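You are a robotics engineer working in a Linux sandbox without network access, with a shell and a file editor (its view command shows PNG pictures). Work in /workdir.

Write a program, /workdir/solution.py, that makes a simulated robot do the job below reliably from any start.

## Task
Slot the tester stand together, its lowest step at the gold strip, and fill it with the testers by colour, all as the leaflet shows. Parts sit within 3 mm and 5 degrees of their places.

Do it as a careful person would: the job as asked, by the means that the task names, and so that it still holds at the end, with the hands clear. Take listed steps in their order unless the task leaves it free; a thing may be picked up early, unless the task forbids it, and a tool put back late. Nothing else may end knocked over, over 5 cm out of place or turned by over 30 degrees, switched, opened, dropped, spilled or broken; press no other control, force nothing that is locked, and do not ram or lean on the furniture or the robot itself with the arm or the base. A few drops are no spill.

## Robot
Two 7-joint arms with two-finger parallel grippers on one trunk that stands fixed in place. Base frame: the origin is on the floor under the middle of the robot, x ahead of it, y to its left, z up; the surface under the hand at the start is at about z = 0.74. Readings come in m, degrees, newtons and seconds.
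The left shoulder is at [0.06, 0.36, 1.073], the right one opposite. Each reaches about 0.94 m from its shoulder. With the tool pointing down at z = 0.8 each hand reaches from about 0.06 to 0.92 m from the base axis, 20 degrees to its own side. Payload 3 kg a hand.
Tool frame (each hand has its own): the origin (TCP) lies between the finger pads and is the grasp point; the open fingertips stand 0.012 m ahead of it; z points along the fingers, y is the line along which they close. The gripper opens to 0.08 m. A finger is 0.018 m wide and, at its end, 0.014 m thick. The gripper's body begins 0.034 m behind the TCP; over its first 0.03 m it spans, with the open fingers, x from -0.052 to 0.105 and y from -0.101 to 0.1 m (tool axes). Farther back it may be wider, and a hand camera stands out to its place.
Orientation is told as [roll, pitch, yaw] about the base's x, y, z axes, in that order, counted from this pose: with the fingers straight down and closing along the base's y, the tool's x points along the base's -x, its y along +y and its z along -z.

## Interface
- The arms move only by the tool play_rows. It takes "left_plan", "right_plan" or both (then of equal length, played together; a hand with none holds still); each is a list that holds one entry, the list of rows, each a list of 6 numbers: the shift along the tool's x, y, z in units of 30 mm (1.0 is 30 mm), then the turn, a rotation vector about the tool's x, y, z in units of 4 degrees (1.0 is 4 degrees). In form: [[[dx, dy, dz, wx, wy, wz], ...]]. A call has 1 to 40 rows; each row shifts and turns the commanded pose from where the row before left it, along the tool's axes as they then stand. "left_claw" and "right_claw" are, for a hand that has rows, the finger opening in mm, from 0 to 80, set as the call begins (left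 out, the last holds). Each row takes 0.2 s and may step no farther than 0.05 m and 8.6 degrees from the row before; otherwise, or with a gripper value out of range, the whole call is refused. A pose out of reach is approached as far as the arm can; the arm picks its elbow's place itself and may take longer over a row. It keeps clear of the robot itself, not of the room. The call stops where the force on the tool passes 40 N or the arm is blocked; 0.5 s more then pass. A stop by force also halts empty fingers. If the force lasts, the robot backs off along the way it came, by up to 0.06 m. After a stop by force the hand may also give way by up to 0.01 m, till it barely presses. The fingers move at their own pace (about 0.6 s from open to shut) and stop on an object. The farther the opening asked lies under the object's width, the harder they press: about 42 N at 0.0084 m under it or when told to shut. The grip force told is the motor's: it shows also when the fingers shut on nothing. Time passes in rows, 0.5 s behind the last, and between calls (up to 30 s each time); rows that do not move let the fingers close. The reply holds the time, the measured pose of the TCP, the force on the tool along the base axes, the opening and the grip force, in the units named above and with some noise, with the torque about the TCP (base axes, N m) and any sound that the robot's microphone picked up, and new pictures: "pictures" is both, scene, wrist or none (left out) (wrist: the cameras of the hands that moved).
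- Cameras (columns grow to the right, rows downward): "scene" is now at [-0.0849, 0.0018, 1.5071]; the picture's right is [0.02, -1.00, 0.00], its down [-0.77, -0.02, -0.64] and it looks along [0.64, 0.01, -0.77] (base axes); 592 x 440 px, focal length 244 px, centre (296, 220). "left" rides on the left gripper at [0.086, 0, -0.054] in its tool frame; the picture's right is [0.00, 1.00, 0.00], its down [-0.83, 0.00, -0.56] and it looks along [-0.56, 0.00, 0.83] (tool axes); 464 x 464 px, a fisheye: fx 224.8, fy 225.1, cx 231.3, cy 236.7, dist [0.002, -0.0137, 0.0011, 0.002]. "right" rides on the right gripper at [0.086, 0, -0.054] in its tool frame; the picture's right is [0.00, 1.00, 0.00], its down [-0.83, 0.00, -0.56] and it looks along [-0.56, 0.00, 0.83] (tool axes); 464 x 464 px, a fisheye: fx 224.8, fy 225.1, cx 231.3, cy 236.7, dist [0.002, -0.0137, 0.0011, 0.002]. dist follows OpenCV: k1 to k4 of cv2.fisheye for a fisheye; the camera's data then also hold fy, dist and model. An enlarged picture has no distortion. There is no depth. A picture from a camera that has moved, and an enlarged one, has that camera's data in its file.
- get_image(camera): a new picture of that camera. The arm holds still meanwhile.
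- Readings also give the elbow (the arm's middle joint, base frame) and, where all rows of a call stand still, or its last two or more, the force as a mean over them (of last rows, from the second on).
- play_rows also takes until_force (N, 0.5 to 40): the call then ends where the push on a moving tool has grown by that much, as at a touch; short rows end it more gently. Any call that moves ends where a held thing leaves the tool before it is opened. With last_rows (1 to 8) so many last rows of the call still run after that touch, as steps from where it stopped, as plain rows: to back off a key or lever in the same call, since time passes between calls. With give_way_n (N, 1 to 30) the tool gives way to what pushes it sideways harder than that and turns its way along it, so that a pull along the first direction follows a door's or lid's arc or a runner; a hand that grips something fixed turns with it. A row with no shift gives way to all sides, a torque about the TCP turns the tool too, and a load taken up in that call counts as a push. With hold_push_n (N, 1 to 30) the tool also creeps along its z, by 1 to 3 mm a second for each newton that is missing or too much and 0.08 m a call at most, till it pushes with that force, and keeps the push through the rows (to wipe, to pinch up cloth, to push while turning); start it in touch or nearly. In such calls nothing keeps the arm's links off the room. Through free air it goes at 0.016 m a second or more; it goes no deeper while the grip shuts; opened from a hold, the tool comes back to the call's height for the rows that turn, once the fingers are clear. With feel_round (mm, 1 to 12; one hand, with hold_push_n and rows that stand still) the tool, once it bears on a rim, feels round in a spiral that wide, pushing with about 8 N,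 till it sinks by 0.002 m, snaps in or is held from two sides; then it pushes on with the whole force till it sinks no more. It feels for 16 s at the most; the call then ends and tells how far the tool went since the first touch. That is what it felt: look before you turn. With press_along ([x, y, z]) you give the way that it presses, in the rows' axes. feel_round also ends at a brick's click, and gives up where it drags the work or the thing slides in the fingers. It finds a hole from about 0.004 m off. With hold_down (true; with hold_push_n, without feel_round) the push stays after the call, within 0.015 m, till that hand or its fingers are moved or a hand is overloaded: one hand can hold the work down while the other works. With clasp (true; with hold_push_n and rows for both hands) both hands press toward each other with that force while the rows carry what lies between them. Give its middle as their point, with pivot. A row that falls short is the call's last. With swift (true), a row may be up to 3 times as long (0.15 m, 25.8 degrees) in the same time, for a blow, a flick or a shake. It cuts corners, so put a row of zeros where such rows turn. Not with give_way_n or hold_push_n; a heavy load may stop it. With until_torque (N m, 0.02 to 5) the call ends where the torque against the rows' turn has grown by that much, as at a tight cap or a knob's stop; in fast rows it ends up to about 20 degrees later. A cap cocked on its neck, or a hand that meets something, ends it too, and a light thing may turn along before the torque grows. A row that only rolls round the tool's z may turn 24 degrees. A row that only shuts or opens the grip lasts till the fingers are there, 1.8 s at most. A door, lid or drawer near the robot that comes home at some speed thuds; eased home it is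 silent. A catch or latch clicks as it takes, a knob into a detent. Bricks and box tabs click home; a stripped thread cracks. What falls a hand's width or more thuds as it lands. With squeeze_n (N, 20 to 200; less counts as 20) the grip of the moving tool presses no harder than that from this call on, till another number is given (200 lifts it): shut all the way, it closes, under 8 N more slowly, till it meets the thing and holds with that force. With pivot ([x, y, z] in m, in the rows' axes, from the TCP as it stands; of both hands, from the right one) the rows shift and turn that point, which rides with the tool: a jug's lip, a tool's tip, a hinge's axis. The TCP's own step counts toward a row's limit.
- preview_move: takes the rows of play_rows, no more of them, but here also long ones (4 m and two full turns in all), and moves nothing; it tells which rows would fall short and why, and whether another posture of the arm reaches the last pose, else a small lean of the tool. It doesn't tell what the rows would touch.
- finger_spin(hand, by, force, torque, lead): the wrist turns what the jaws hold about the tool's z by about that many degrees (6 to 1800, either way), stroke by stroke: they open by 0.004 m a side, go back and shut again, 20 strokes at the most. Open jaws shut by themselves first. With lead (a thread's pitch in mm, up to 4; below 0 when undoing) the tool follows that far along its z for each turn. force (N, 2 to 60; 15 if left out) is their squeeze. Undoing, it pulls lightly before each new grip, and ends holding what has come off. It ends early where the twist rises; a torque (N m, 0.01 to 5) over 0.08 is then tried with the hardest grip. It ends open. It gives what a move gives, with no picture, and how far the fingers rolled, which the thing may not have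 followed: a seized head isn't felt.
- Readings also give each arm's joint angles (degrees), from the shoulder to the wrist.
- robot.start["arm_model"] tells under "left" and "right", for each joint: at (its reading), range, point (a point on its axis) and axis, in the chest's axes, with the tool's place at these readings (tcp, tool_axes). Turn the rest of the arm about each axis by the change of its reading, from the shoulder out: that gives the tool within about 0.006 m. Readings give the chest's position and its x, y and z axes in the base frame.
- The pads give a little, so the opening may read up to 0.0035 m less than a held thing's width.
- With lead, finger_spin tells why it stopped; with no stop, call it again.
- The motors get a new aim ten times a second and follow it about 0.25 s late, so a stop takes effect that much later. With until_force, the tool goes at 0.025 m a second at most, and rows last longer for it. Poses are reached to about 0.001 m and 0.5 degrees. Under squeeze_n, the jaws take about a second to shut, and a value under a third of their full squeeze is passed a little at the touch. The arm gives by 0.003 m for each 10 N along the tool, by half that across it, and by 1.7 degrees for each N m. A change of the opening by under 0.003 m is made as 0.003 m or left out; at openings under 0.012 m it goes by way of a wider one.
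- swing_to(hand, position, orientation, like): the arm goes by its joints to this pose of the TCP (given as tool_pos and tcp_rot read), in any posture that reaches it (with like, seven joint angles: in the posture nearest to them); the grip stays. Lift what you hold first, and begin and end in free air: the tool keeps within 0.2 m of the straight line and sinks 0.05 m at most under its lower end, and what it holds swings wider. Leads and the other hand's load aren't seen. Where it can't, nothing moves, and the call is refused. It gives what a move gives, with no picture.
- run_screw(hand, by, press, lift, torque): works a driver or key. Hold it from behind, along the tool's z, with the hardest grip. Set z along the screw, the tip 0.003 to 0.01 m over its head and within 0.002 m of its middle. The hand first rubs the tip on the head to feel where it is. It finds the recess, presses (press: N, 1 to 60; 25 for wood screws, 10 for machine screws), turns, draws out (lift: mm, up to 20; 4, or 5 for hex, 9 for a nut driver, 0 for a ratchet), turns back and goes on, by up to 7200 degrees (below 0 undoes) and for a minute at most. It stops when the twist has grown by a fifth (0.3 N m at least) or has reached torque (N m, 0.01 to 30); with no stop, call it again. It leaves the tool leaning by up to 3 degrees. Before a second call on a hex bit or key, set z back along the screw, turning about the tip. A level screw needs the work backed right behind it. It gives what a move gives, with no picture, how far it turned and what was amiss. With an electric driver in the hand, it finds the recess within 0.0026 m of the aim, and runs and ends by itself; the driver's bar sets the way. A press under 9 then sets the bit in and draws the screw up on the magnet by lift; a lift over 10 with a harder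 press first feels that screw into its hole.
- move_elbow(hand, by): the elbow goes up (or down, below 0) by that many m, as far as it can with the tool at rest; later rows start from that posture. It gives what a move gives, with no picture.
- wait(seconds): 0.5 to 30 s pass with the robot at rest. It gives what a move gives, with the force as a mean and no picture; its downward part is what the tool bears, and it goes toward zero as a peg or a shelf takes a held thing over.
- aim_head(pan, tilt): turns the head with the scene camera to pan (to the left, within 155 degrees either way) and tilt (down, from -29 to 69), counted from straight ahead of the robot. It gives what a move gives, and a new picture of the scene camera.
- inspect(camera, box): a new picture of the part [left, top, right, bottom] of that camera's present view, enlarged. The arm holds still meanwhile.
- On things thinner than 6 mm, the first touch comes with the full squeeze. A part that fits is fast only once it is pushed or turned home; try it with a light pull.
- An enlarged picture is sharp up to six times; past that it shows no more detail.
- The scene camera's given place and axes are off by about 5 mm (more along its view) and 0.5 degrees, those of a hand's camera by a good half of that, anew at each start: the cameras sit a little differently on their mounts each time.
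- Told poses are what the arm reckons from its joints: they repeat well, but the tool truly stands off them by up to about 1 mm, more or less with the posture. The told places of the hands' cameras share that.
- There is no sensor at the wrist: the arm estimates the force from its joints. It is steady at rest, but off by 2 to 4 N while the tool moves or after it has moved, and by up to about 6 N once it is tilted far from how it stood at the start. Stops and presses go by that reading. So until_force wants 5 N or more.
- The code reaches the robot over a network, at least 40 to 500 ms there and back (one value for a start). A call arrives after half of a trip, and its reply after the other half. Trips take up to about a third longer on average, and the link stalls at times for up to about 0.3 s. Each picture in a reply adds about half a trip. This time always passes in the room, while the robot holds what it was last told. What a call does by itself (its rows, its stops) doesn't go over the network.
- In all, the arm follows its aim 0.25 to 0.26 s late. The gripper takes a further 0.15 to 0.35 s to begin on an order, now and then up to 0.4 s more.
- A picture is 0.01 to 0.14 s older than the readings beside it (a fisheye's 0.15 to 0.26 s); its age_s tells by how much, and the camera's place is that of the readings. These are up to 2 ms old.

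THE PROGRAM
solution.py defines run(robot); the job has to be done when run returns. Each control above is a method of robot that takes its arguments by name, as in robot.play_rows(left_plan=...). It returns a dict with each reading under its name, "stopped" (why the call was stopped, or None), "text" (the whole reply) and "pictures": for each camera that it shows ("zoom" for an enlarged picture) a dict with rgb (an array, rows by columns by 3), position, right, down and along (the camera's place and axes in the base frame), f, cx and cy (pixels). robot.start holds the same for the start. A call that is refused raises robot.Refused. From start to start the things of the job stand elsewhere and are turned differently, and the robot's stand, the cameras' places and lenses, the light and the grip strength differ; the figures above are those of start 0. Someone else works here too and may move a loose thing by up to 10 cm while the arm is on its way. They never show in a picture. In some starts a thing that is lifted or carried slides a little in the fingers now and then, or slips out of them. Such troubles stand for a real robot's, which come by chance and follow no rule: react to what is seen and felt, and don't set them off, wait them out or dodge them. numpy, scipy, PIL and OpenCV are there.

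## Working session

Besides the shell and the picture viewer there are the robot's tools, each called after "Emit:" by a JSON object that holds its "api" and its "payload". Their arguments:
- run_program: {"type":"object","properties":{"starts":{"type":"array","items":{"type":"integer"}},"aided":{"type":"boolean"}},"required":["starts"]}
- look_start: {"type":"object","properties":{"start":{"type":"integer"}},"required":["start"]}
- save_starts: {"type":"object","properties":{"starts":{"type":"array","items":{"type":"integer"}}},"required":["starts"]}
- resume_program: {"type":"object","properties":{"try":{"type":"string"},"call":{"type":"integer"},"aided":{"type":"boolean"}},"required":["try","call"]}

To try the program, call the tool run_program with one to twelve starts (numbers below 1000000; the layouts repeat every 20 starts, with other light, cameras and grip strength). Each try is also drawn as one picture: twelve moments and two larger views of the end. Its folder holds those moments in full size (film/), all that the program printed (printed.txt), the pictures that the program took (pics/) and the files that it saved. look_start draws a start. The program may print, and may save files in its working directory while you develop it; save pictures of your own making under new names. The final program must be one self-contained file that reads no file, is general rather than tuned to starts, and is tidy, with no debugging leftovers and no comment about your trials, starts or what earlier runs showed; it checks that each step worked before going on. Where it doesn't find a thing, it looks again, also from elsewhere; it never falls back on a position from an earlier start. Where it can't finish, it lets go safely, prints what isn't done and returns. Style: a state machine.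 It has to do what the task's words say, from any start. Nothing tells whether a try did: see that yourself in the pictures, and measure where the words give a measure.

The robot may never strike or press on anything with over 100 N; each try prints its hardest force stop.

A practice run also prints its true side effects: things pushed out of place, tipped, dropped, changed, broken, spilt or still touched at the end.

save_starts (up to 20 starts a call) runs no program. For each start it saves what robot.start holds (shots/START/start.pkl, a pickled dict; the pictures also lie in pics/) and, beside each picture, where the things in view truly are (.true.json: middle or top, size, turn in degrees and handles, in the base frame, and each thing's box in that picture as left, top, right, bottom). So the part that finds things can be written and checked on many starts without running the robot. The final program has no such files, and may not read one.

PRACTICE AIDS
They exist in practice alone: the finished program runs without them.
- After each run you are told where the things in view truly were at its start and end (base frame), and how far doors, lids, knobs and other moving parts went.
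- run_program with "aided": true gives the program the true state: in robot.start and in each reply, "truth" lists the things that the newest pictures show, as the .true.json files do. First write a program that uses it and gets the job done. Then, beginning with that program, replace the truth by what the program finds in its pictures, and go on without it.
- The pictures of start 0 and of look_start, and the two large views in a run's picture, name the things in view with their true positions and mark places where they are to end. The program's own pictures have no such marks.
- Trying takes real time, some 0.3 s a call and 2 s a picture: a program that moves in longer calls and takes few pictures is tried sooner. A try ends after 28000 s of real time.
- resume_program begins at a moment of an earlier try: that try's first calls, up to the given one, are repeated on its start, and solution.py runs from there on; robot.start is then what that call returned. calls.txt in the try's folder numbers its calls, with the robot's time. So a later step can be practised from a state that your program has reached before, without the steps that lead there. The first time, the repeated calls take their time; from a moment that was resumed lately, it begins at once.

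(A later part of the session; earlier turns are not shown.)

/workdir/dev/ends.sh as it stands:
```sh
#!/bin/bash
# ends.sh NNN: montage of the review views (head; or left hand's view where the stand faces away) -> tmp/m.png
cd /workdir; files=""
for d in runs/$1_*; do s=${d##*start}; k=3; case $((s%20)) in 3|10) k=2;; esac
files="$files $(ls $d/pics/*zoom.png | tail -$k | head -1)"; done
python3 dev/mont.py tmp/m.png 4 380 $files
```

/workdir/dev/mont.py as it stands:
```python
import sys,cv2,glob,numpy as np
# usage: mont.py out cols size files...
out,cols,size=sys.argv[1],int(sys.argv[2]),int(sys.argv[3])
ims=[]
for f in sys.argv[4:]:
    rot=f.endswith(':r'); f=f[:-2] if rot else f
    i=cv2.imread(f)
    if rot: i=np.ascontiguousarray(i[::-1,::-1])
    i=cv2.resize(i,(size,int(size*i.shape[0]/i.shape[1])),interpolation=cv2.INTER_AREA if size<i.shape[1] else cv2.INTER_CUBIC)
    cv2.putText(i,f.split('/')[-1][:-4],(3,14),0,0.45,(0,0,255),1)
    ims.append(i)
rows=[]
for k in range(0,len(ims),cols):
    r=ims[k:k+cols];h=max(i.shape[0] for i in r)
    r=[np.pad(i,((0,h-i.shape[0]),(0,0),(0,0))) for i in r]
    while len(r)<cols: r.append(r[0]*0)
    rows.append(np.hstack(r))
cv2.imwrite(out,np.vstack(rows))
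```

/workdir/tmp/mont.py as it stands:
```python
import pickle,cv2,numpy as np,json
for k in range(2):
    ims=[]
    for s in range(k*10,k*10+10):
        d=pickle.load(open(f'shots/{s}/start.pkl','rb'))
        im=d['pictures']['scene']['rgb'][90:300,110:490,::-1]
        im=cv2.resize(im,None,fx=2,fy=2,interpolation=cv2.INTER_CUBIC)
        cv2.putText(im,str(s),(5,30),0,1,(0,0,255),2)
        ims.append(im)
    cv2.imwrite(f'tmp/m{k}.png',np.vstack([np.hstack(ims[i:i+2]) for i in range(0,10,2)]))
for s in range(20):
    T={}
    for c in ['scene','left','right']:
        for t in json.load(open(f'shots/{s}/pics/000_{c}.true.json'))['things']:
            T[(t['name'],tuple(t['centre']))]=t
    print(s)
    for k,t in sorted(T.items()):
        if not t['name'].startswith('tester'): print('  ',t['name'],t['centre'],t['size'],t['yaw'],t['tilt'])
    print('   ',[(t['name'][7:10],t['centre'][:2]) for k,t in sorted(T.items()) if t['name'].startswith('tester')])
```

View /workdir/tmp/m.png

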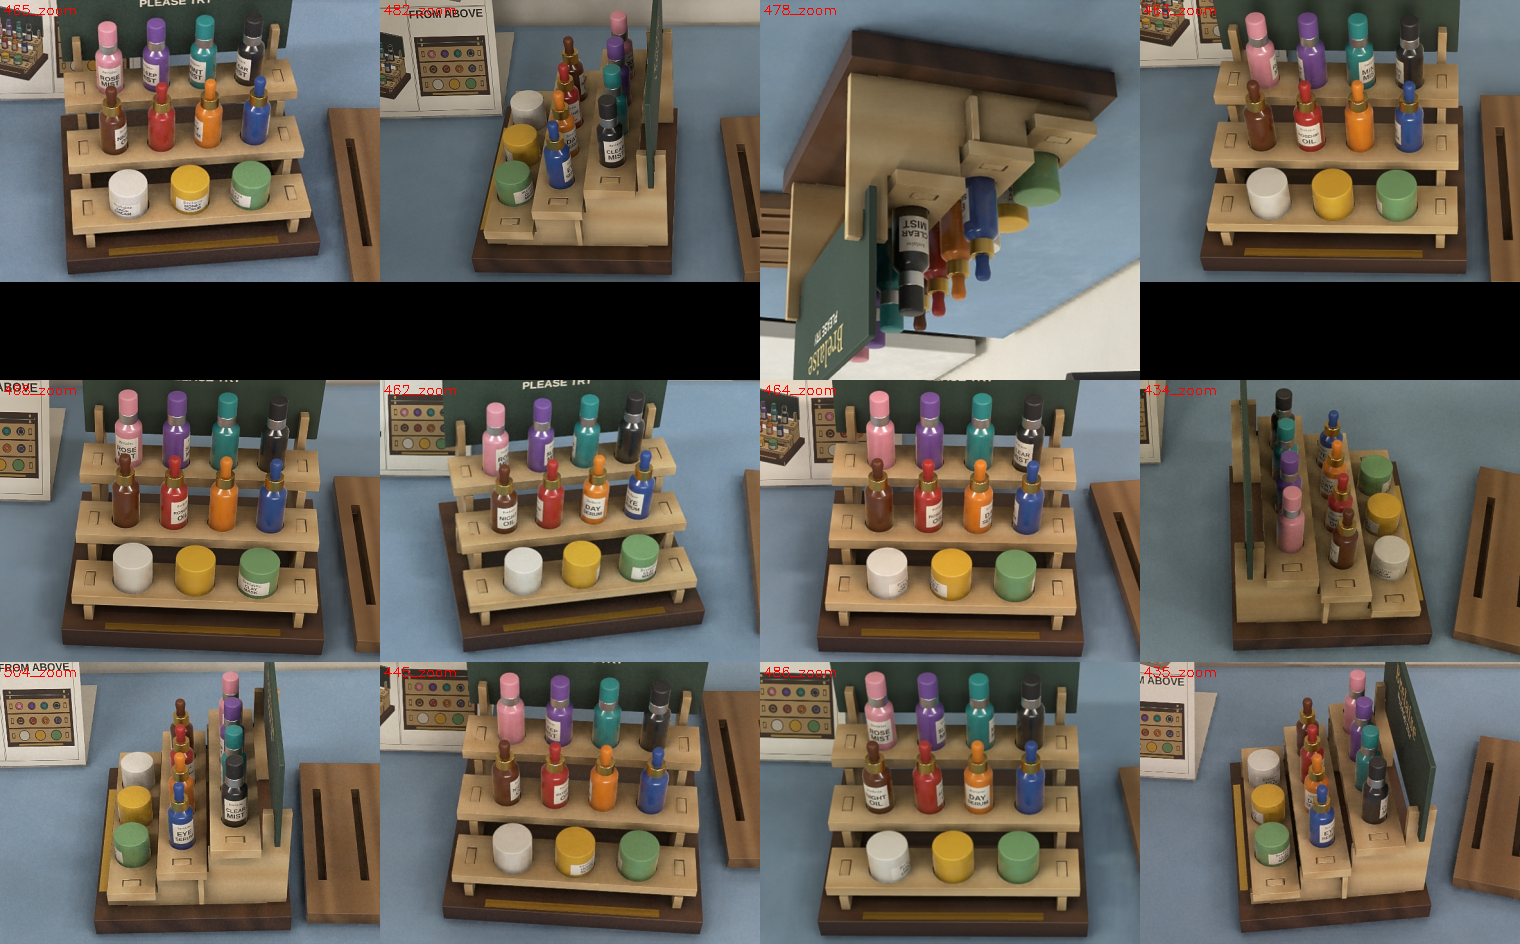

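Emit:
{"api": "run_program", "payload": {"starts": [460,461,462,463,464,465,466,467,480,483,486,487]}}

```text
start 460: the program ran to its end; ended at 741 s after 407 calls; force stops 0; side effects: none; picture: runs/088_start460/film.png
truly, at the start (base frame, m): stand plinth middle [0.588, -0.025, 0.753], turned -7.0 degrees; stepped cheek middle [0.635, -0.192, 0.82], turned 0.0 degrees; stepped cheek middle [0.635, -0.242, 0.82], turned 0.0 degrees; cross brace middle [0.634, -0.292, 0.766], turned 0.0 degrees; header sign middle [0.634, -0.342, 0.801], turned 0.0 degrees; tester pot middle [0.379, -0.222, 0.76], turned 20.0 degrees; tester pot middle [0.343, 0.102, 0.76], turned 78.0 degrees; tester pot middle [0.343, -0.374, 0.76], turned -153.0 degrees; pot shelf middle [0.561, 0.3, 0.746], turned 3.0 degrees; tester dropper middle [0.481, 0.5, 0.784], turned 134.0 degrees; tester dropper middle [0.405, -0.32, 0.784], turned -160.0 degrees; tester dropper middle [0.408, 0.093, 0.784], turned 99.0 degrees; tester dropper middle [0.409, -0.04, 0.784], turned -175.0 degrees; bottle shelf middle [0.566, 0.216, 0.746], turned 0.0 degrees; tester spray middle [0.394, 0.018, 0.784], turned -60.0 degrees; tester spray middle [0.588, -0.447, 0.784], turned 37.0 degrees
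truly, at the end (base frame, m): stand plinth middle [0.588, -0.025, 0.753], turned -7.0 degrees; stepped cheek middle [0.482, -0.006, 0.826], turned 83.0 degrees; stepped cheek middle [0.696, -0.033, 0.826], turned 83.0 degrees; cross brace middle [0.59, -0.015, 0.797], turned -7.0 degrees; header sign middle [0.6, 0.066, 0.92], turned 173.0 degrees; tester pot middle [0.517, -0.084, 0.81], turned -77.0 degrees; tester pot middle [0.58, -0.092, 0.81], turned 82.0 degrees; tester pot middle [0.643, -0.1, 0.81], turned 137.0 degrees; pot shelf middle [0.58, -0.092, 0.792], turned -7.0 degrees; tester dropper middle [0.513, -0.027, 0.866], turned -92.0 degrees; tester dropper middle [0.563, -0.033, 0.866], turned 118.0 degrees; tester dropper middle [0.612, -0.039, 0.866], turned 179.0 degrees; tester dropper middle [0.662, -0.045, 0.866], turned -141.0 degrees; bottle shelf middle [0.594, 0.023, 0.856], turned -7.0 degrees; tester spray middle [0.52, 0.033, 0.898], turned 8.0 degrees; tester spray middle [0.57, 0.027, 0.898], turned 30.0 degrees
The stand is built and filled.

start 461: the program ran to its end; ended at 813 s after 465 calls; force stops 0; side effects: none; picture: runs/088_start461/film.png
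truly, at the start (base frame, m): stand plinth middle [0.722, 0.112, 0.753], turned -92.0 degrees; stepped cheek middle [0.706, -0.13, 0.82], turned 16.0 degrees; stepped cheek middle [0.719, -0.178, 0.82], turned 16.0 degrees; cross brace middle [0.733, -0.226, 0.766], turned 16.0 degrees; header sign middle [0.747, -0.274, 0.801], turned 16.0 degrees; tester pot middle [0.528, 0.037, 0.76], turned -57.0 degrees; tester pot middle [0.433, 0.261, 0.76], turned 125.0 degrees; tester pot middle [0.461, -0.334, 0.76], turned -69.0 degrees; pot shelf middle [0.695, 0.416, 0.746], turned 1.0 degrees; tester dropper middle [0.779, 0.581, 0.784], turned -26.0 degrees; tester dropper middle [0.5, -0.138, 0.784], turned -74.0 degrees; tester dropper middle [0.473, -0.027, 0.784], turned -34.0 degrees; tester dropper middle [0.423, 0.359, 0.784], turned 79.0 degrees; bottle shelf middle [0.691, 0.312, 0.746], turned 2.0 degrees; tester spray middle [0.614, 0.581, 0.784], turned 174.0 degrees; tester spray middle [0.441, -0.208, 0.784], turned -9.0 degrees
truly, at the end (base frame, m): stand plinth middle [0.653, 0.113, 0.753], turned -90.0 degrees; stepped cheek middle [0.657, 0.221, 0.826], turned 0.0 degrees; stepped cheek middle [0.659, 0.005, 0.826], turned 0.0 degrees; cross brace middle [0.663, 0.113, 0.797], turned 90.0 degrees; header sign middle [0.745, 0.114, 0.92], turned 90.0 degrees; tester pot middle [0.586, 0.177, 0.81], turned -71.0 degrees; tester pot middle [0.586, 0.112, 0.81], turned -57.0 degrees; tester pot middle [0.586, 0.048, 0.81], turned 153.0 degrees; pot shelf middle [0.586, 0.113, 0.792], turned 90.0 degrees; tester dropper middle [0.642, 0.188, 0.866], turned -25.0 degrees; tester dropper middle [0.643, 0.138, 0.866], turned -47.0 degrees; tester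 dropper middle [0.644, 0.088, 0.866], turned -21.0 degrees; tester dropper middle [0.645, 0.038, 0.866], turned -88.0 degrees; bottle shelf middle [0.701, 0.113, 0.856], turned 90.0 degrees; tester spray middle [0.701, 0.188, 0.898], turned -110.0 degrees; tester spray middle [0.702, 0.138, 0.898], turned -144.0 degrees
The stand is built and filled.

start 462: the program ran to its end; ended at 768 s after 402 calls; force stops 0; side effects: none; picture: runs/088_start462/film.png
truly, at the start (base frame, m): stand plinth middle [0.591, 0.016, 0.753], turned -101.0 degrees; stepped cheek middle [0.59, -0.181, 0.82], turned 2.0 degrees; stepped cheek middle [0.592, -0.231, 0.82], turned 2.0 degrees; cross brace middle [0.594, -0.281, 0.766], turned 2.0 degrees; header sign middle [0.596, -0.331, 0.801], turned 2.0 degrees; tester pot middle [0.433, -0.407, 0.76], turned -12.0 degrees; tester pot middle [0.34, 0.242, 0.76], turned -74.0 degrees; tester pot middle [0.373, -0.21, 0.76], turned 105.0 degrees; pot shelf middle [0.589, 0.322, 0.746], turned -1.0 degrees; tester dropper middle [0.413, 0.209, 0.784], turned -92.0 degrees; tester dropper middle [0.642, -0.395, 0.784], turned -61.0 degrees; tester dropper middle [0.346, -0.117, 0.784], turned 28.0 degrees; tester dropper middle [0.413, -0.121, 0.784], turned 5.0 degrees; bottle shelf middle [0.589, 0.222, 0.746], turned 2.0 degrees; tester spray middle [0.41, -0.046, 0.784], turned -177.0 degrees; tester spray middle [0.513, -0.436, 0.784], turned -116.0 degrees
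truly, at the end (base frame, m): stand plinth middle [0.591, 0.016, 0.753], turned -101.0 degrees; stepped cheek middle [0.618, 0.121, 0.826], turned -11.0 degrees; stepped cheek middle [0.575, -0.091, 0.826], turned -11.0 degrees; cross brace middle [0.601, 0.014, 0.797], turned -101.0 degrees; header sign middle [0.682, -0.002, 0.92], turned 79.0 degrees; tester pot middle [0.538, 0.092, 0.81], turned -173.0 degrees; tester pot middle [0.526, 0.029, 0.81], turned -89.0 degrees; tester pot middle [0.512, -0.034, 0.81], turned -101.0 degrees; pot shelf middle [0.525, 0.029, 0.792], turned 79.0 degrees; tester dropper middle [0.596, 0.09, 0.866], turned 91.0 degrees; tester dropper middle [0.586, 0.041, 0.866], turned -135.0 degrees; tester dropper middle [0.576, -0.008, 0.866], turned 104.0 degrees; tester dropper middle [0.567, -0.056, 0.866], turned 5.0 degrees; bottle shelf middle [0.638, 0.006, 0.856], turned 78.0 degrees; tester spray middle [0.653, 0.079, 0.898], turned -113.0 degrees; tester spray middle [0.643, 0.03, 0.898], turned 157.0 degrees
The stand is built and filled.

start 463: the program ran to its end; ended at 687 s after 386 calls; force stops 0; side effects: none; picture: runs/088_start463/film.png
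truly, at the start (base frame, m): stand plinth middle [0.606, 0.054, 0.753], turned 82.0 degrees; stepped cheek middle [0.585, -0.135, 0.82], turned 0.0 degrees; stepped cheek middle [0.585, -0.185, 0.82], turned 0.0 degrees; cross brace middle [0.585, -0.235, 0.766], turned 0.0 degrees; header sign middle [0.585, -0.285, 0.801], turned 0.0 degrees; tester pot middle [0.366, -0.243, 0.76], turned 164.0 degrees; tester pot middle [0.414, 0.079, 0.76], turned 178.0 degrees; tester pot middle [0.397, -0.157, 0.76], turned -120.0 degrees; pot shelf middle [0.578, 0.356, 0.746], turned -2.0 degrees; tester dropper middle [0.402, 0.309, 0.784], turned -134.0 degrees; tester dropper middle [0.412, -0.337, 0.784], turned -33.0 degrees; tester dropper middle [0.361, -0.091, 0.784], turned -93.0 degrees; tester dropper middle [0.431, -0.042, 0.784], turned 69.0 degrees; bottle shelf middle [0.566, 0.257, 0.746], turned -4.0 degrees; tester spray middle [0.409, 0.016, 0.784], turned 133.0 degrees; tester spray middle [0.624, -0.36, 0.784], turned -44.0 degrees
truly, at the end (base frame, m): stand plinth middle [0.607, 0.054, 0.753], turned 82.0 degrees; stepped cheek middle [0.588, -0.053, 0.826], turned 172.0 degrees; stepped cheek middle [0.616, 0.161, 0.826], turned 172.0 degrees; cross brace middle [0.597, 0.055, 0.797], turned -98.0 degrees; header sign middle [0.516, 0.065, 0.92], turned -97.0 degrees; tester pot middle [0.666, -0.019, 0.81], turned 157.0 degrees; tester pot middle [0.674, 0.045, 0.81], turned -12.0 degrees; tester pot middle [0.682, 0.109, 0.81], turned -115.0 degrees; pot shelf middle [0.674, 0.045, 0.792], turned -97.0 degrees; tester dropper middle [0.608, -0.022, 0.866], turned -126.0 degrees; tester dropper middle [0.614, 0.028, 0.866], turned -26.0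 degrees; tester dropper middle [0.621, 0.077, 0.866], turned -178.0 degrees; tester dropper middle [0.627, 0.127, 0.866], turned -77.0 degrees; bottle shelf middle [0.617, 0.052, 0.824], turned -98.0 degrees; tester spray middle [0.551, -0.014, 0.898], turned -70.0 degrees; tester spray middle [0.557, 0.035, 0.898], turned -36.0 degrees
The stand is built and filled.

start 464: the program ran to its end; ended at 728 s after 422 calls; force stops 0; side effects: none; picture: runs/088_start464/film.png
truly, at the start (base frame, m): stand plinth middle [0.592, -0.071, 0.753], turned -86.0 degrees; stepped cheek middle [0.632, -0.265, 0.82], turned -1.0 degrees; stepped cheek middle [0.631, -0.315, 0.82], turned -1.0 degrees; cross brace middle [0.629, -0.365, 0.766], turned -1.0 degrees; header sign middle [0.628, -0.415, 0.801], turned -1.0 degrees; tester pot middle [0.422, -0.031, 0.76], turned 132.0 degrees; tester pot middle [0.355, 0.161, 0.76], turned -76.0 degrees; tester pot middle [0.347, -0.376, 0.76], turned 179.0 degrees; pot shelf middle [0.604, 0.214, 0.746], turned 0.0 degrees; tester dropper middle [0.401, 0.284, 0.784], turned -179.0 degrees; tester dropper middle [0.407, -0.422, 0.784], turned -167.0 degrees; tester dropper middle [0.33, -0.268, 0.784], turned 80.0 degrees; tester dropper middle [0.373, 0.098, 0.784], turned -157.0 degrees; bottle shelf middle [0.567, 0.128, 0.746], turned -2.0 degrees; tester spray middle [0.424, -0.296, 0.784], turned 43.0 degrees; tester spray middle [0.353, -0.158, 0.784], turned 22.0 degrees
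truly, at the end (base frame, m): stand plinth middle [0.592, -0.071, 0.753], turned -86.0 degrees; stepped cheek middle [0.59, 0.037, 0.826], turned 4.0 degrees; stepped cheek middle [0.605, -0.179, 0.826], turned 4.0 degrees; cross brace middle [0.603, -0.071, 0.797], turned 94.0 degrees; header sign middle [0.684, -0.065, 0.92], turned 94.0 degrees; tester pot middle [0.521, -0.012, 0.81], turned 136.0 degrees; tester pot middle [0.526, -0.076, 0.81], turned -76.0 degrees; tester pot middle [0.53, -0.14, 0.81], turned 45.0 degrees; pot shelf middle [0.525, -0.076, 0.792], turned -86.0 degrees; tester dropper middle [0.577, 0.003, 0.866], turned -10.0 degrees; tester dropper middle [0.58, -0.047, 0.866], turned 47.0 degrees; tester dropper middle [0.583, -0.097, 0.866], turned -141.0 degrees; tester dropper middle [0.587, -0.146, 0.866], turned -156.0 degrees; bottle shelf middle [0.582, -0.072, 0.824], turned -86.0 degrees; tester spray middle [0.636, 0.007, 0.898], turned -119.0 degrees; tester spray middle [0.64, -0.043, 0.898], turned 101.0 degrees
The stand is built and filled.

start 465: the program ran to its end; ended at 736 s after 419 calls; force stops 0; side effects: none; picture: runs/088_start465/film.png
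truly, at the start (base frame, m): stand plinth middle [0.597, 0.009, 0.753], turned -97.0 degrees; stepped cheek middle [0.617, -0.207, 0.82], turned 3.0 degrees; stepped cheek middle [0.619, -0.257, 0.82], turned 3.0 degrees; cross brace middle [0.621, -0.307, 0.766], turned 3.0 degrees; header sign middle [0.624, -0.357, 0.801], turned 3.0 degrees; tester pot middle [0.418, -0.169, 0.76], turned 30.0 degrees; tester pot middle [0.471, 0.387, 0.76], turned -69.0 degrees; tester pot middle [0.43, -0.333, 0.76], turned 40.0 degrees; pot shelf middle [0.58, 0.306, 0.746], turned -1.0 degrees; tester dropper middle [0.375, 0.309, 0.784], turned 77.0 degrees; tester dropper middle [0.374, -0.233, 0.784], turned 12.0 degrees; tester dropper middle [0.379, 0.141, 0.784], turned 161.0 degrees; tester dropper middle [0.405, -0.053, 0.784], turned -148.0 degrees; bottle shelf middle [0.586, 0.216, 0.746], turned -6.0 degrees; tester spray middle [0.329, 0.001, 0.784], turned -26.0 degrees; tester spray middle [0.328, -0.108, 0.784], turned 114.0 degrees
truly, at the end (base frame, m): stand plinth middle [0.597, 0.009, 0.753], turned -97.0 degrees; stepped cheek middle [0.615, 0.116, 0.826], turned -6.0 degrees; stepped cheek middle [0.59, -0.099, 0.826], turned -7.0 degrees; cross brace middle [0.608, 0.008, 0.797], turned 83.0 degrees; header sign middle [0.689, -0.001, 0.92], turned 83.0 degrees; tester pot middle [0.538, 0.08, 0.81], turned -141.0 degrees; tester pot middle [0.53, 0.016, 0.81], turned 56.0 degrees; tester pot middle [0.523, -0.047, 0.81], turned -119.0 degrees; pot shelf middle [0.53, 0.016, 0.792], turned 83.0 degrees; tester dropper middle [0.595, 0.084, 0.866], turned -79.0 degrees; tester dropper middle [0.59, 0.035, 0.866], turned -174.0 degrees; tester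 dropper middle [0.584, -0.016, 0.866], turned 151.0 degrees; tester dropper middle [0.579, -0.065, 0.866], turned -67.0 degrees; bottle shelf middle [0.645, 0.003, 0.856], turned 83.0 degrees; tester spray middle [0.654, 0.078, 0.898], turned 147.0 degrees; tester spray middle [0.648, 0.028, 0.898], turned -162.0 degrees
The stand is built and filled.

start 466: the program ran to its end; ended at 751 s after 441 calls; force stops 0; side effects: none; picture: runs/088_start466/film.png
truly, at the start (base frame, m): stand plinth middle [0.676, -0.07, 0.753], turned -176.0 degrees; stepped cheek middle [0.596, -0.249, 0.82], turned 5.0 degrees; stepped cheek middle [0.601, -0.299, 0.82], turned 5.0 degrees; cross brace middle [0.605, -0.349, 0.766], turned 5.0 degrees; header sign middle [0.609, -0.399, 0.801], turned 5.0 degrees; tester pot middle [0.314, -0.109, 0.76], turned -36.0 degrees; tester pot middle [0.423, 0.025, 0.76], turned -53.0 degrees; tester pot middle [0.343, -0.305, 0.76], turned 130.0 degrees; pot shelf middle [0.504, 0.468, 0.746], turned 178.0 degrees; tester dropper middle [0.353, 0.165, 0.784], turned 56.0 degrees; tester dropper middle [0.549, -0.478, 0.784], turned -56.0 degrees; tester dropper middle [0.367, 0.335, 0.784], turned 57.0 degrees; tester dropper middle [0.385, -0.162, 0.784], turned 161.0 degrees; bottle shelf middle [0.532, 0.187, 0.746], turned 13.0 degrees; tester spray middle [0.566, 0.097, 0.784], turned 72.0 degrees; tester spray middle [0.391, -0.048, 0.784], turned -102.0 degrees
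truly, at the end (base frame, m): stand plinth middle [0.667, -0.05, 0.753], turned -177.0 degrees; stepped cheek middle [0.775, -0.05, 0.826], turned -87.0 degrees; stepped cheek middle [0.56, -0.062, 0.826], turned -87.0 degrees; cross brace middle [0.668, -0.06, 0.797], turned -177.0 degrees; header sign middle [0.672, -0.143, 0.92], turned 3.0 degrees; tester pot middle [0.727, 0.02, 0.81], turned -19.0 degrees; tester pot middle [0.663, 0.016, 0.81], turned 7.0 degrees; tester pot middle [0.6, 0.013, 0.81], turned 130.0 degrees; pot shelf middle [0.663, 0.017, 0.792], turned -177.0 degrees; tester dropper middle [0.74, -0.036, 0.866], turned 164.0 degrees; tester dropper middle [0.69, -0.04, 0.866], turned 155.0 degrees; tester dropper middle [0.642, -0.042, 0.866], turned 136.0 degrees; tester dropper middle [0.591, -0.046, 0.866], turned 176.0 degrees; bottle shelf middle [0.666, -0.041, 0.824], turned 3.0 degrees; tester spray middle [0.746, -0.095, 0.898], turned 61.0 degrees; tester spray middle [0.696, -0.098, 0.898], turned -99.0 degrees
The stand is built and filled.

start 467: the program ran to its end; ended at 1285 s after 569 calls; force stops 0; side effects: tester mist black broken; picture: runs/088_start467/film.png
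truly, at the start (base frame, m): stand plinth middle [0.738, 0.064, 0.753], turned -105.0 degrees; stepped cheek middle [0.807, -0.163, 0.82], turned -4.0 degrees; stepped cheek middle [0.803, -0.213, 0.82], turned -4.0 degrees; cross brace middle [0.8, -0.262, 0.766], turned -4.0 degrees; header sign middle [0.796, -0.312, 0.801], turned -4.0 degrees; tester pot middle [0.512, -0.166, 0.76], turned -174.0 degrees; tester pot middle [0.62, 0.466, 0.76], turned 97.0 degrees; tester pot middle [0.597, -0.199, 0.76], turned 18.0 degrees; pot shelf middle [0.695, 0.359, 0.746], turned 3.0 degrees; tester dropper middle [0.515, 0.023, 0.784], turned 33.0 degrees; tester dropper middle [0.479, -0.316, 0.784], turned -100.0 degrees; tester dropper middle [0.5, 0.399, 0.784], turned -58.0 degrees; tester dropper middle [0.499, -0.058, 0.784], turned 74.0 degrees; bottle shelf middle [0.719, 0.279, 0.746], turned -2.0 degrees; tester spray middle [0.481, 0.275, 0.784], turned 23.0 degrees; tester spray middle [0.496, 0.189, 0.784], turned 140.0 degrees
truly, at the end (base frame, m): stand plinth middle [0.697, 0.019, 0.753], turned -90.0 degrees; stepped cheek middle [0.701, 0.127, 0.826], turned 0.0 degrees; stepped cheek middle [0.702, -0.089, 0.826], turned 0.0 degrees; cross brace middle [0.707, 0.019, 0.797], turned 90.0 degrees; header sign middle [0.789, 0.02, 0.92], turned 90.0 degrees; tester pot middle [0.63, 0.082, 0.81], turned 112.0 degrees; tester pot middle [0.629, 0.018, 0.81], turned -176.0 degrees; tester pot middle [0.63, -0.046, 0.81], turned -44.0 degrees; pot shelf middle [0.629, 0.018, 0.792], turned 90.0 degrees; tester dropper middle [0.686, 0.093, 0.866], turned 48.0 degrees; tester dropper middle [0.687, 0.043, 0.866], turned 153.0 degrees; tester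 dropper middle [0.686, -0.007, 0.866], turned 60.0 degrees; tester dropper middle [0.687, -0.057, 0.866], turned 87.0 degrees; bottle shelf middle [0.687, 0.018, 0.824], turned 90.0 degrees; tester spray middle [0.745, 0.093, 0.898], turned 143.0 degrees; tester spray middle [0.746, 0.044, 0.898], turned -115.0 degrees
Not done: black spray

start 480: the program ran to its end; ended at 741 s after 416 calls; force stops 0; side effects: none; picture: runs/088_start480/film.png
truly, at the start (base frame, m): stand plinth middle [0.588, -0.025, 0.753], turned -7.0 degrees; stepped cheek middle [0.635, -0.192, 0.82], turned 0.0 degrees; stepped cheek middle [0.635, -0.242, 0.82], turned 0.0 degrees; cross brace middle [0.634, -0.292, 0.766], turned 0.0 degrees; header sign middle [0.634, -0.342, 0.801], turned 0.0 degrees; tester pot middle [0.379, -0.222, 0.76], turned 20.0 degrees; tester pot middle [0.343, 0.102, 0.76], turned 78.0 degrees; tester pot middle [0.343, -0.374, 0.76], turned -153.0 degrees; pot shelf middle [0.561, 0.3, 0.746], turned 3.0 degrees; tester dropper middle [0.481, 0.5, 0.784], turned 134.0 degrees; tester dropper middle [0.405, -0.32, 0.784], turned -160.0 degrees; tester dropper middle [0.408, 0.093, 0.784], turned 99.0 degrees; tester dropper middle [0.409, -0.04, 0.784], turned -175.0 degrees; bottle shelf middle [0.566, 0.216, 0.746], turned 0.0 degrees; tester spray middle [0.394, 0.018, 0.784], turned -60.0 degrees; tester spray middle [0.588, -0.447, 0.784], turned 37.0 degrees
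truly, at the end (base frame, m): stand plinth middle [0.588, -0.025, 0.753], turned -7.0 degrees; stepped cheek middle [0.482, -0.007, 0.826], turned 83.0 degrees; stepped cheek middle [0.696, -0.034, 0.826], turned 83.0 degrees; cross brace middle [0.589, -0.015, 0.797], turned -7.0 degrees; header sign middle [0.6, 0.066, 0.92], turned 173.0 degrees; tester pot middle [0.515, -0.084, 0.81], turned -30.0 degrees; tester pot middle [0.58, -0.092, 0.81], turned 83.0 degrees; tester pot middle [0.643, -0.1, 0.81], turned 137.0 degrees; pot shelf middle [0.58, -0.093, 0.792], turned -7.0 degrees; tester dropper middle [0.513, -0.027, 0.866], turned -93.0 degrees; tester dropper middle [0.563, -0.033, 0.866], turned 117.0 degrees; tester dropper middle [0.612, -0.039, 0.866], turned 179.0 degrees; tester dropper middle [0.662, -0.046, 0.866], turned -141.0 degrees; bottle shelf middle [0.594, 0.023, 0.856], turned -7.0 degrees; tester spray middle [0.521, 0.032, 0.898], turned 7.0 degrees; tester spray middle [0.569, 0.026, 0.898], turned 30.0 degrees
The stand is built and filled.

start 483: the program ran to its end; ended at 848 s after 398 calls; force stops 0; side effects: none; picture: runs/088_start483/film.png
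truly, at the start (base frame, m): stand plinth middle [0.606, 0.054, 0.753], turned 82.0 degrees; stepped cheek middle [0.585, -0.135, 0.82], turned 0.0 degrees; stepped cheek middle [0.585, -0.185, 0.82], turned 0.0 degrees; cross brace middle [0.585, -0.235, 0.766], turned 0.0 degrees; header sign middle [0.585, -0.285, 0.801], turned 0.0 degrees; tester pot middle [0.366, -0.243, 0.76], turned 164.0 degrees; tester pot middle [0.414, 0.079, 0.76], turned 178.0 degrees; tester pot middle [0.397, -0.157, 0.76], turned -120.0 degrees; pot shelf middle [0.578, 0.356, 0.746], turned -2.0 degrees; tester dropper middle [0.402, 0.309, 0.784], turned -134.0 degrees; tester dropper middle [0.412, -0.337, 0.784], turned -33.0 degrees; tester dropper middle [0.361, -0.091, 0.784], turned -93.0 degrees; tester dropper middle [0.431, -0.042, 0.784], turned 69.0 degrees; bottle shelf middle [0.566, 0.257, 0.746], turned -4.0 degrees; tester spray middle [0.409, 0.016, 0.784], turned 133.0 degrees; tester spray middle [0.624, -0.36, 0.784], turned -44.0 degrees
truly, at the end (base frame, m): stand plinth middle [0.607, 0.054, 0.753], turned 82.0 degrees; stepped cheek middle [0.588, -0.053, 0.826], turned 172.0 degrees; stepped cheek middle [0.616, 0.161, 0.826], turned 172.0 degrees; cross brace middle [0.597, 0.055, 0.797], turned -98.0 degrees; header sign middle [0.516, 0.065, 0.92], turned -98.0 degrees; tester pot middle [0.666, -0.02, 0.81], turned 156.0 degrees; tester pot middle [0.674, 0.044, 0.81], turned -12.0 degrees; tester pot middle [0.683, 0.108, 0.81], turned -116.0 degrees; pot shelf middle [0.675, 0.044, 0.792], turned -98.0 degrees; tester dropper middle [0.608, -0.023, 0.866], turned -126.0 degrees; tester dropper middle [0.615, 0.027, 0.866], turned -26.0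 degrees; tester dropper middle [0.621, 0.076, 0.866], turned -178.0 degrees; tester dropper middle [0.628, 0.127, 0.866], turned -92.0 degrees; bottle shelf middle [0.617, 0.052, 0.824], turned -98.0 degrees; tester spray middle [0.55, -0.015, 0.898], turned -70.0 degrees; tester spray middle [0.557, 0.035, 0.898], turned -36.0 degrees
The stand is built and filled.

start 486: the program ran to its end; ended at 764 s after 440 calls; force stops 0; side effects: none; picture: runs/088_start486/film.png
truly, at the start (base frame, m): stand plinth middle [0.676, -0.07, 0.753], turned -176.0 degrees; stepped cheek middle [0.596, -0.249, 0.82], turned 5.0 degrees; stepped cheek middle [0.601, -0.299, 0.82], turned 5.0 degrees; cross brace middle [0.605, -0.349, 0.766], turned 5.0 degrees; header sign middle [0.609, -0.399, 0.801], turned 5.0 degrees; tester pot middle [0.314, -0.109, 0.76], turned -36.0 degrees; tester pot middle [0.423, 0.025, 0.76], turned -53.0 degrees; tester pot middle [0.343, -0.305, 0.76], turned 130.0 degrees; pot shelf middle [0.504, 0.468, 0.746], turned 178.0 degrees; tester dropper middle [0.353, 0.165, 0.784], turned 56.0 degrees; tester dropper middle [0.549, -0.478, 0.784], turned -56.0 degrees; tester dropper middle [0.367, 0.335, 0.784], turned 57.0 degrees; tester dropper middle [0.385, -0.162, 0.784], turned 161.0 degrees; bottle shelf middle [0.532, 0.187, 0.746], turned 13.0 degrees; tester spray middle [0.566, 0.097, 0.784], turned 72.0 degrees; tester spray middle [0.391, -0.048, 0.784], turned -102.0 degrees
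truly, at the end (base frame, m): stand plinth middle [0.657, -0.055, 0.753], turned -176.0 degrees; stepped cheek middle [0.765, -0.052, 0.826], turned -86.0 degrees; stepped cheek middle [0.549, -0.069, 0.826], turned -86.0 degrees; cross brace middle [0.657, -0.065, 0.797], turned -176.0 degrees; header sign middle [0.664, -0.147, 0.92], turned 4.0 degrees; tester pot middle [0.717, 0.017, 0.81], turned -21.0 degrees; tester pot middle [0.652, 0.011, 0.81], turned -52.0 degrees; tester pot middle [0.588, 0.007, 0.81], turned 132.0 degrees; pot shelf middle [0.652, 0.012, 0.792], turned -176.0 degrees; tester dropper middle [0.731, -0.039, 0.866], turned 166.0 degrees; tester dropper middle [0.681, -0.043, 0.866], turned 155.0 degrees; tester dropper middle [0.632, -0.046, 0.866], turned 137.0 degrees; tester dropper middle [0.581, -0.051, 0.866], turned 128.0 degrees; bottle shelf middle [0.656, -0.045, 0.824], turned 4.0 degrees; tester spray middle [0.735, -0.098, 0.898], turned 62.0 degrees; tester spray middle [0.686, -0.101, 0.898], turned -97.0 degrees
The stand is built and filled.

start 487: the program ran to its end; ended at 847 s after 508 calls; force stops 0; side effects: none; picture: runs/088_start487/film.png
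truly, at the start (base frame, m): stand plinth middle [0.738, 0.065, 0.753], turned -105.0 degrees; stepped cheek middle [0.807, -0.163, 0.82], turned -4.0 degrees; stepped cheek middle [0.803, -0.212, 0.82], turned -4.0 degrees; cross brace middle [0.8, -0.262, 0.766], turned -4.0 degrees; header sign middle [0.796, -0.312, 0.801], turned -4.0 degrees; tester pot middle [0.512, -0.166, 0.76], turned -174.0 degrees; tester pot middle [0.62, 0.466, 0.76], turned 97.0 degrees; tester pot middle [0.597, -0.199, 0.76], turned 18.0 degrees; pot shelf middle [0.695, 0.359, 0.746], turned 3.0 degrees; tester dropper middle [0.515, 0.023, 0.784], turned 33.0 degrees; tester dropper middle [0.479, -0.316, 0.784], turned -100.0 degrees; tester dropper middle [0.5, 0.399, 0.784], turned -58.0 degrees; tester dropper middle [0.499, -0.058, 0.784], turned 74.0 degrees; bottle shelf middle [0.719, 0.279, 0.746], turned -2.0 degrees; tester spray middle [0.481, 0.275, 0.784], turned 23.0 degrees; tester spray middle [0.496, 0.189, 0.784], turned 140.0 degrees
truly, at the end (base frame, m): stand plinth middle [0.684, 0.044, 0.753], turned -104.0 degrees; stepped cheek middle [0.715, 0.148, 0.826], turned -14.0 degrees; stepped cheek middle [0.664, -0.062, 0.826], turned -14.0 degrees; cross brace middle [0.694, 0.042, 0.797], turned 76.0 degrees; header sign middle [0.774, 0.023, 0.92], turned 76.0 degrees; tester pot middle [0.634, 0.122, 0.81], turned 97.0 degrees; tester pot middle [0.619, 0.059, 0.81], turned -166.0 degrees; tester pot middle [0.604, -0.002, 0.81], turned -61.0 degrees; pot shelf middle [0.619, 0.06, 0.792], turned 76.0 degrees; tester dropper middle [0.691, 0.119, 0.866], turned 94.0 degrees; tester dropper middle [0.68, 0.07, 0.866], turned 139.0 degrees;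 tester dropper middle [0.669, 0.021, 0.866], turned 46.0 degrees; tester dropper middle [0.657, -0.027, 0.866], turned 73.0 degrees; bottle shelf middle [0.731, 0.032, 0.856], turned 76.0 degrees; tester spray middle [0.749, 0.105, 0.898], turned 129.0 degrees; tester spray middle [0.738, 0.056, 0.898], turned -129.0 degrees
The stand is built and filled.
```

```bash
cd /workdir; dev/ends.sh 088; cp tmp/m.png tmp/ends088.png; for d in runs/088_*; do echo -n "${d##*start}:$(grep -c " wait" $d/calls.txt) "; done; echo; grep " wait" runs/088_start467/calls.txt; ls runs/088_start467/film; awk '$1>=440 && $1<=530' runs/088_start467/calls.txt | awk '{printf "%s:%s:%s ",$1,$2,substr($4,1,5)}'; echo; ls runs/088_start467/pics/*.png | xargs -n1 basename | tail -75 | tr '\n' ' '
```

```text
460:0 461:0 462:0 463:0 464:0 465:0 466:0 467:0 480:1 483:0 486:1 487:1 
00_0s.png
01_47s.png
02_109s.png
03_230s.png
04_347s.png
05_462s.png
06_557s.png
07_688s.png
08_785s.png
09_926s.png
10_1141s.png
11_1285s.png
440:1016.3:play_ 441:1018.7:play_ 442:1020.2:play_ 443:1021.7:play_ 444:1023.1:play_ 445:1025.0:swing 446:1026.4:play_ 447:1028.3:play_ 448:1030.0:play_ 449:1031.3:play_ 450:1033.3:play_ 451:1034.9:play_ 452:1036.8:play_ 453:1038.7:play_ 454:1044.8:swing 455:1047.3:swing 456:1049.3:play_ 457:1050.9:play_ 458:1053.2:play_ 459:1054.8:play_ 460:1056.3:play_ 461:1058.2:play_ 462:1063.2:swing 463:1064.5:play_ 464:1066.5:play_ 465:1068.2:play_ 466:1069.5:play_ 467:1071.4:play_ 468:1072.9:play_ 469:1074.5:play_ 470:1076.4:play_ 471:1080.5:swing 472:1083.4:swing 473:1085.7:swing 474:1087.4:play_ 475:1089.0:play_ 476:1091.4:play_ 477:1092.9:play_ 478:1094.3:play_ 479:1096.5:play_ 480:1102.0:swing 481:1103.3:play_ 482:1105.8:play_ 483:1107.5:play_ 484:1108.8:play_ 485:1110.7:play_ 486:1112.5:play_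 487:1114.1:play_ 488:1116.0:play_ 489:1119.5:swing 490:1121.4:play_ 491:1123.2:play_ 492:1125.5:play_ 493:1127.2:play_ 494:1128.7:play_ 495:1130.4:play_ 496:1132.6:swing 497:1133.9:play_ 498:1135.9:play_ 499:1137.6:play_ 500:1138.8:play_ 501:1140.8:play_ 502:1142.3:play_ 503:1143.8:play_ 504:1145.7:play_ 505:1148.3:play_ 506:1151.6:swing 507:1154.9:swing 508:1158.1:swing 509:1160.0:play_ 510:1162.1:play_ 511:1164.4:play_ 512:1166.4:play_ 513:1168.0:play_ 514:1169.8:play_ 515:1174.3:swing 516:1175.6:play_ 517:1177.6:play_ 518:1179.3:play_ 519:1180.6:play_ 520:1182.4:play_ 521:1184.0:play_ 522:1185.3:play_ 523:1187.2:play_ 524:1189.4:play_ 525:1192.6:swing 526:1195.8:swing 527:1198.4:swing 528:1200.3:play_ 529:1202.3:play_ 530:1204.7:play_ 
381_scene.png 382_zoom.png 383_zoom.png 385_right.png 388_left.png 391_right.png 395_left.png 398_right.png 401_left.png 404_right.png 408_left.png 414_right.png 416_right.png 418_scene.png 419_zoom.png 420_scene.png 421_zoom.png 422_zoom.png 424_right.png 427_left.png 430_right.png 433_left.png 437_right.png 440_left.png 443_right.png 446_left.png 453_right.png 455_right.png 457_scene.png 458_zoom.png 459_scene.png 460_zoom.png 461_zoom.png 463_right.png 466_left.png 469_right.png 472_left.png 475_right.png 479_left.png 482_right.png 485_left.png 487_left.png 494_left.png 498_left.png 502_left.png 505_right.png 512_right.png 515_right.png 519_right.png 524_left.png 531_left.png 534_left.png 538_left.png 540_left.png 547_left.png 550_left.png 555_left.png 560_right.png 567_right.png 570_right.png 574_right.png 579_left.png 587_left.png 590_left.png 594_left.png 599_right.png 606_right.png 609_right.png 614_right.png 617_scene.png 618_zoom.png 619_left.png 620_zoom.png 621_right.png 622_zoom.png 
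```

View /workdir/runs/088_start467/film.png

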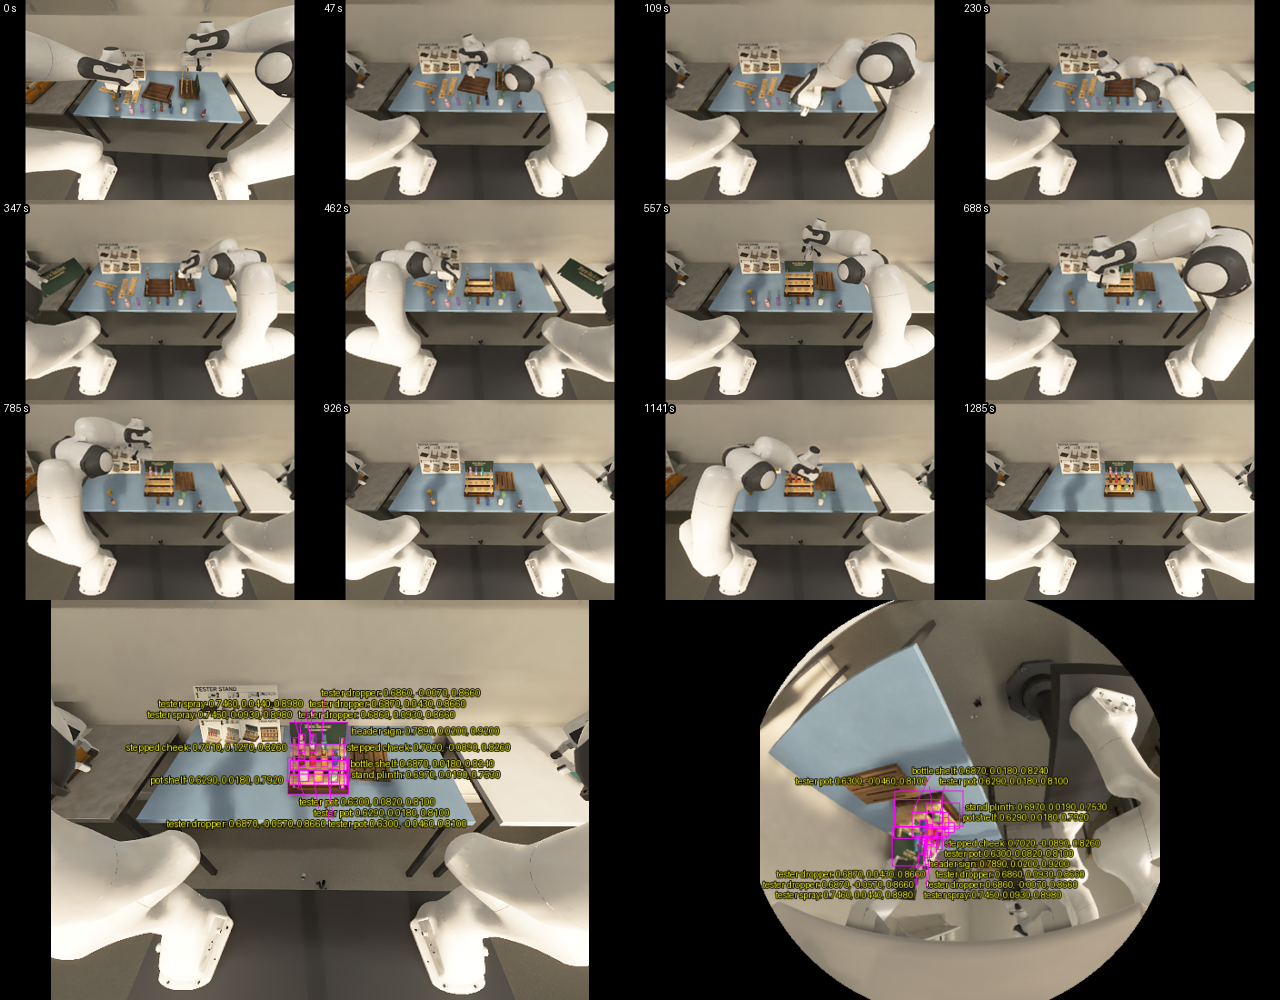

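```bash
cd /workdir && md5sum solution.py tmp/solution_plain_ctx22d.py && ls runs/088_start467 && cat runs/088_start467/printed.txt | head -50 && head -80 runs/088_start467/calls.txt
```

```text
ac64fc56e1253f9b8a554b3922dc20b2  solution.py
ac64fc56e1253f9b8a554b3922dc20b2  tmp/solution_plain_ctx22d.py
calls.txt
film
film.png
pics
printed.txt
solution.py
Not done: black spray
1 4.2 s swing_to
2 8.7 s swing_to
3 10.2 s aim_head
4 10.8 s inspect
5 11.4 s inspect
6 17.1 s swing_to
7 20.2 s swing_to
8 21.6 s play_rows
9 24.5 s swing_to
10 25.8 s play_rows
11 29.0 s swing_to
12 30.3 s play_rows
13 33.2 s swing_to
14 35.4 s swing_to
15 38.5 s swing_to
16 41.5 s swing_to
17 42.8 s play_rows
18 45.8 s swing_to
19 47.1 s play_rows
20 50.2 s swing_to
21 51.5 s play_rows
22 63.6 s swing_to
23 64.8 s play_rows
24 69.3 s swing_to
25 73.5 s swing_to
26 74.8 s play_rows
27 85.1 s swing_to
28 88.6 s swing_to
29 90.7 s play_rows
30 92.6 s play_rows
31 94.9 s play_rows
32 96.4 s play_rows
33 98.0 s play_rows
34 99.6 s play_rows
35 102.0 s swing_to
36 103.3 s play_rows
37 105.6 s play_rows
38 107.2 s play_rows
39 109.0 s play_rows
40 110.5 s play_rows
41 113.2 s swing_to
42 116.2 s swing_to
43 119.7 s swing_to
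44 121.3 s play_rows
45 123.4 s play_rows
46 125.0 s play_rows
47 126.6 s play_rows
48 128.0 s play_rows
49 129.5 s play_rows
50 131.0 s play_rows
51 132.5 s play_rows
52 134.1 s play_rows
53 135.6 s play_rows
54 137.0 s play_rows
55 138.5 s play_rows
56 140.0 s play_rows
57 142.0 s play_rows
58 143.9 s play_rows
59 155.4 s swing_to
60 156.9 s play_rows
61 159.2 s play_rows
62 160.8 s play_rows
63 162.3 s play_rows
64 163.8 s play_rows
65 165.3 s play_rows
66 166.8 s play_rows
67 168.3 s play_rows
68 169.8 s play_rows
69 171.4 s play_rows
70 172.9 s play_rows
71 174.4 s play_rows
72 175.9 s play_rows
73 177.4 s play_rows
74 178.9 s play_rows
75 180.5 s play_rows
76 182.0 s play_rows
77 183.5 s play_rows
78 185.0 s play_rows
79 186.6 s play_rows
80 188.2 s play_rows
```

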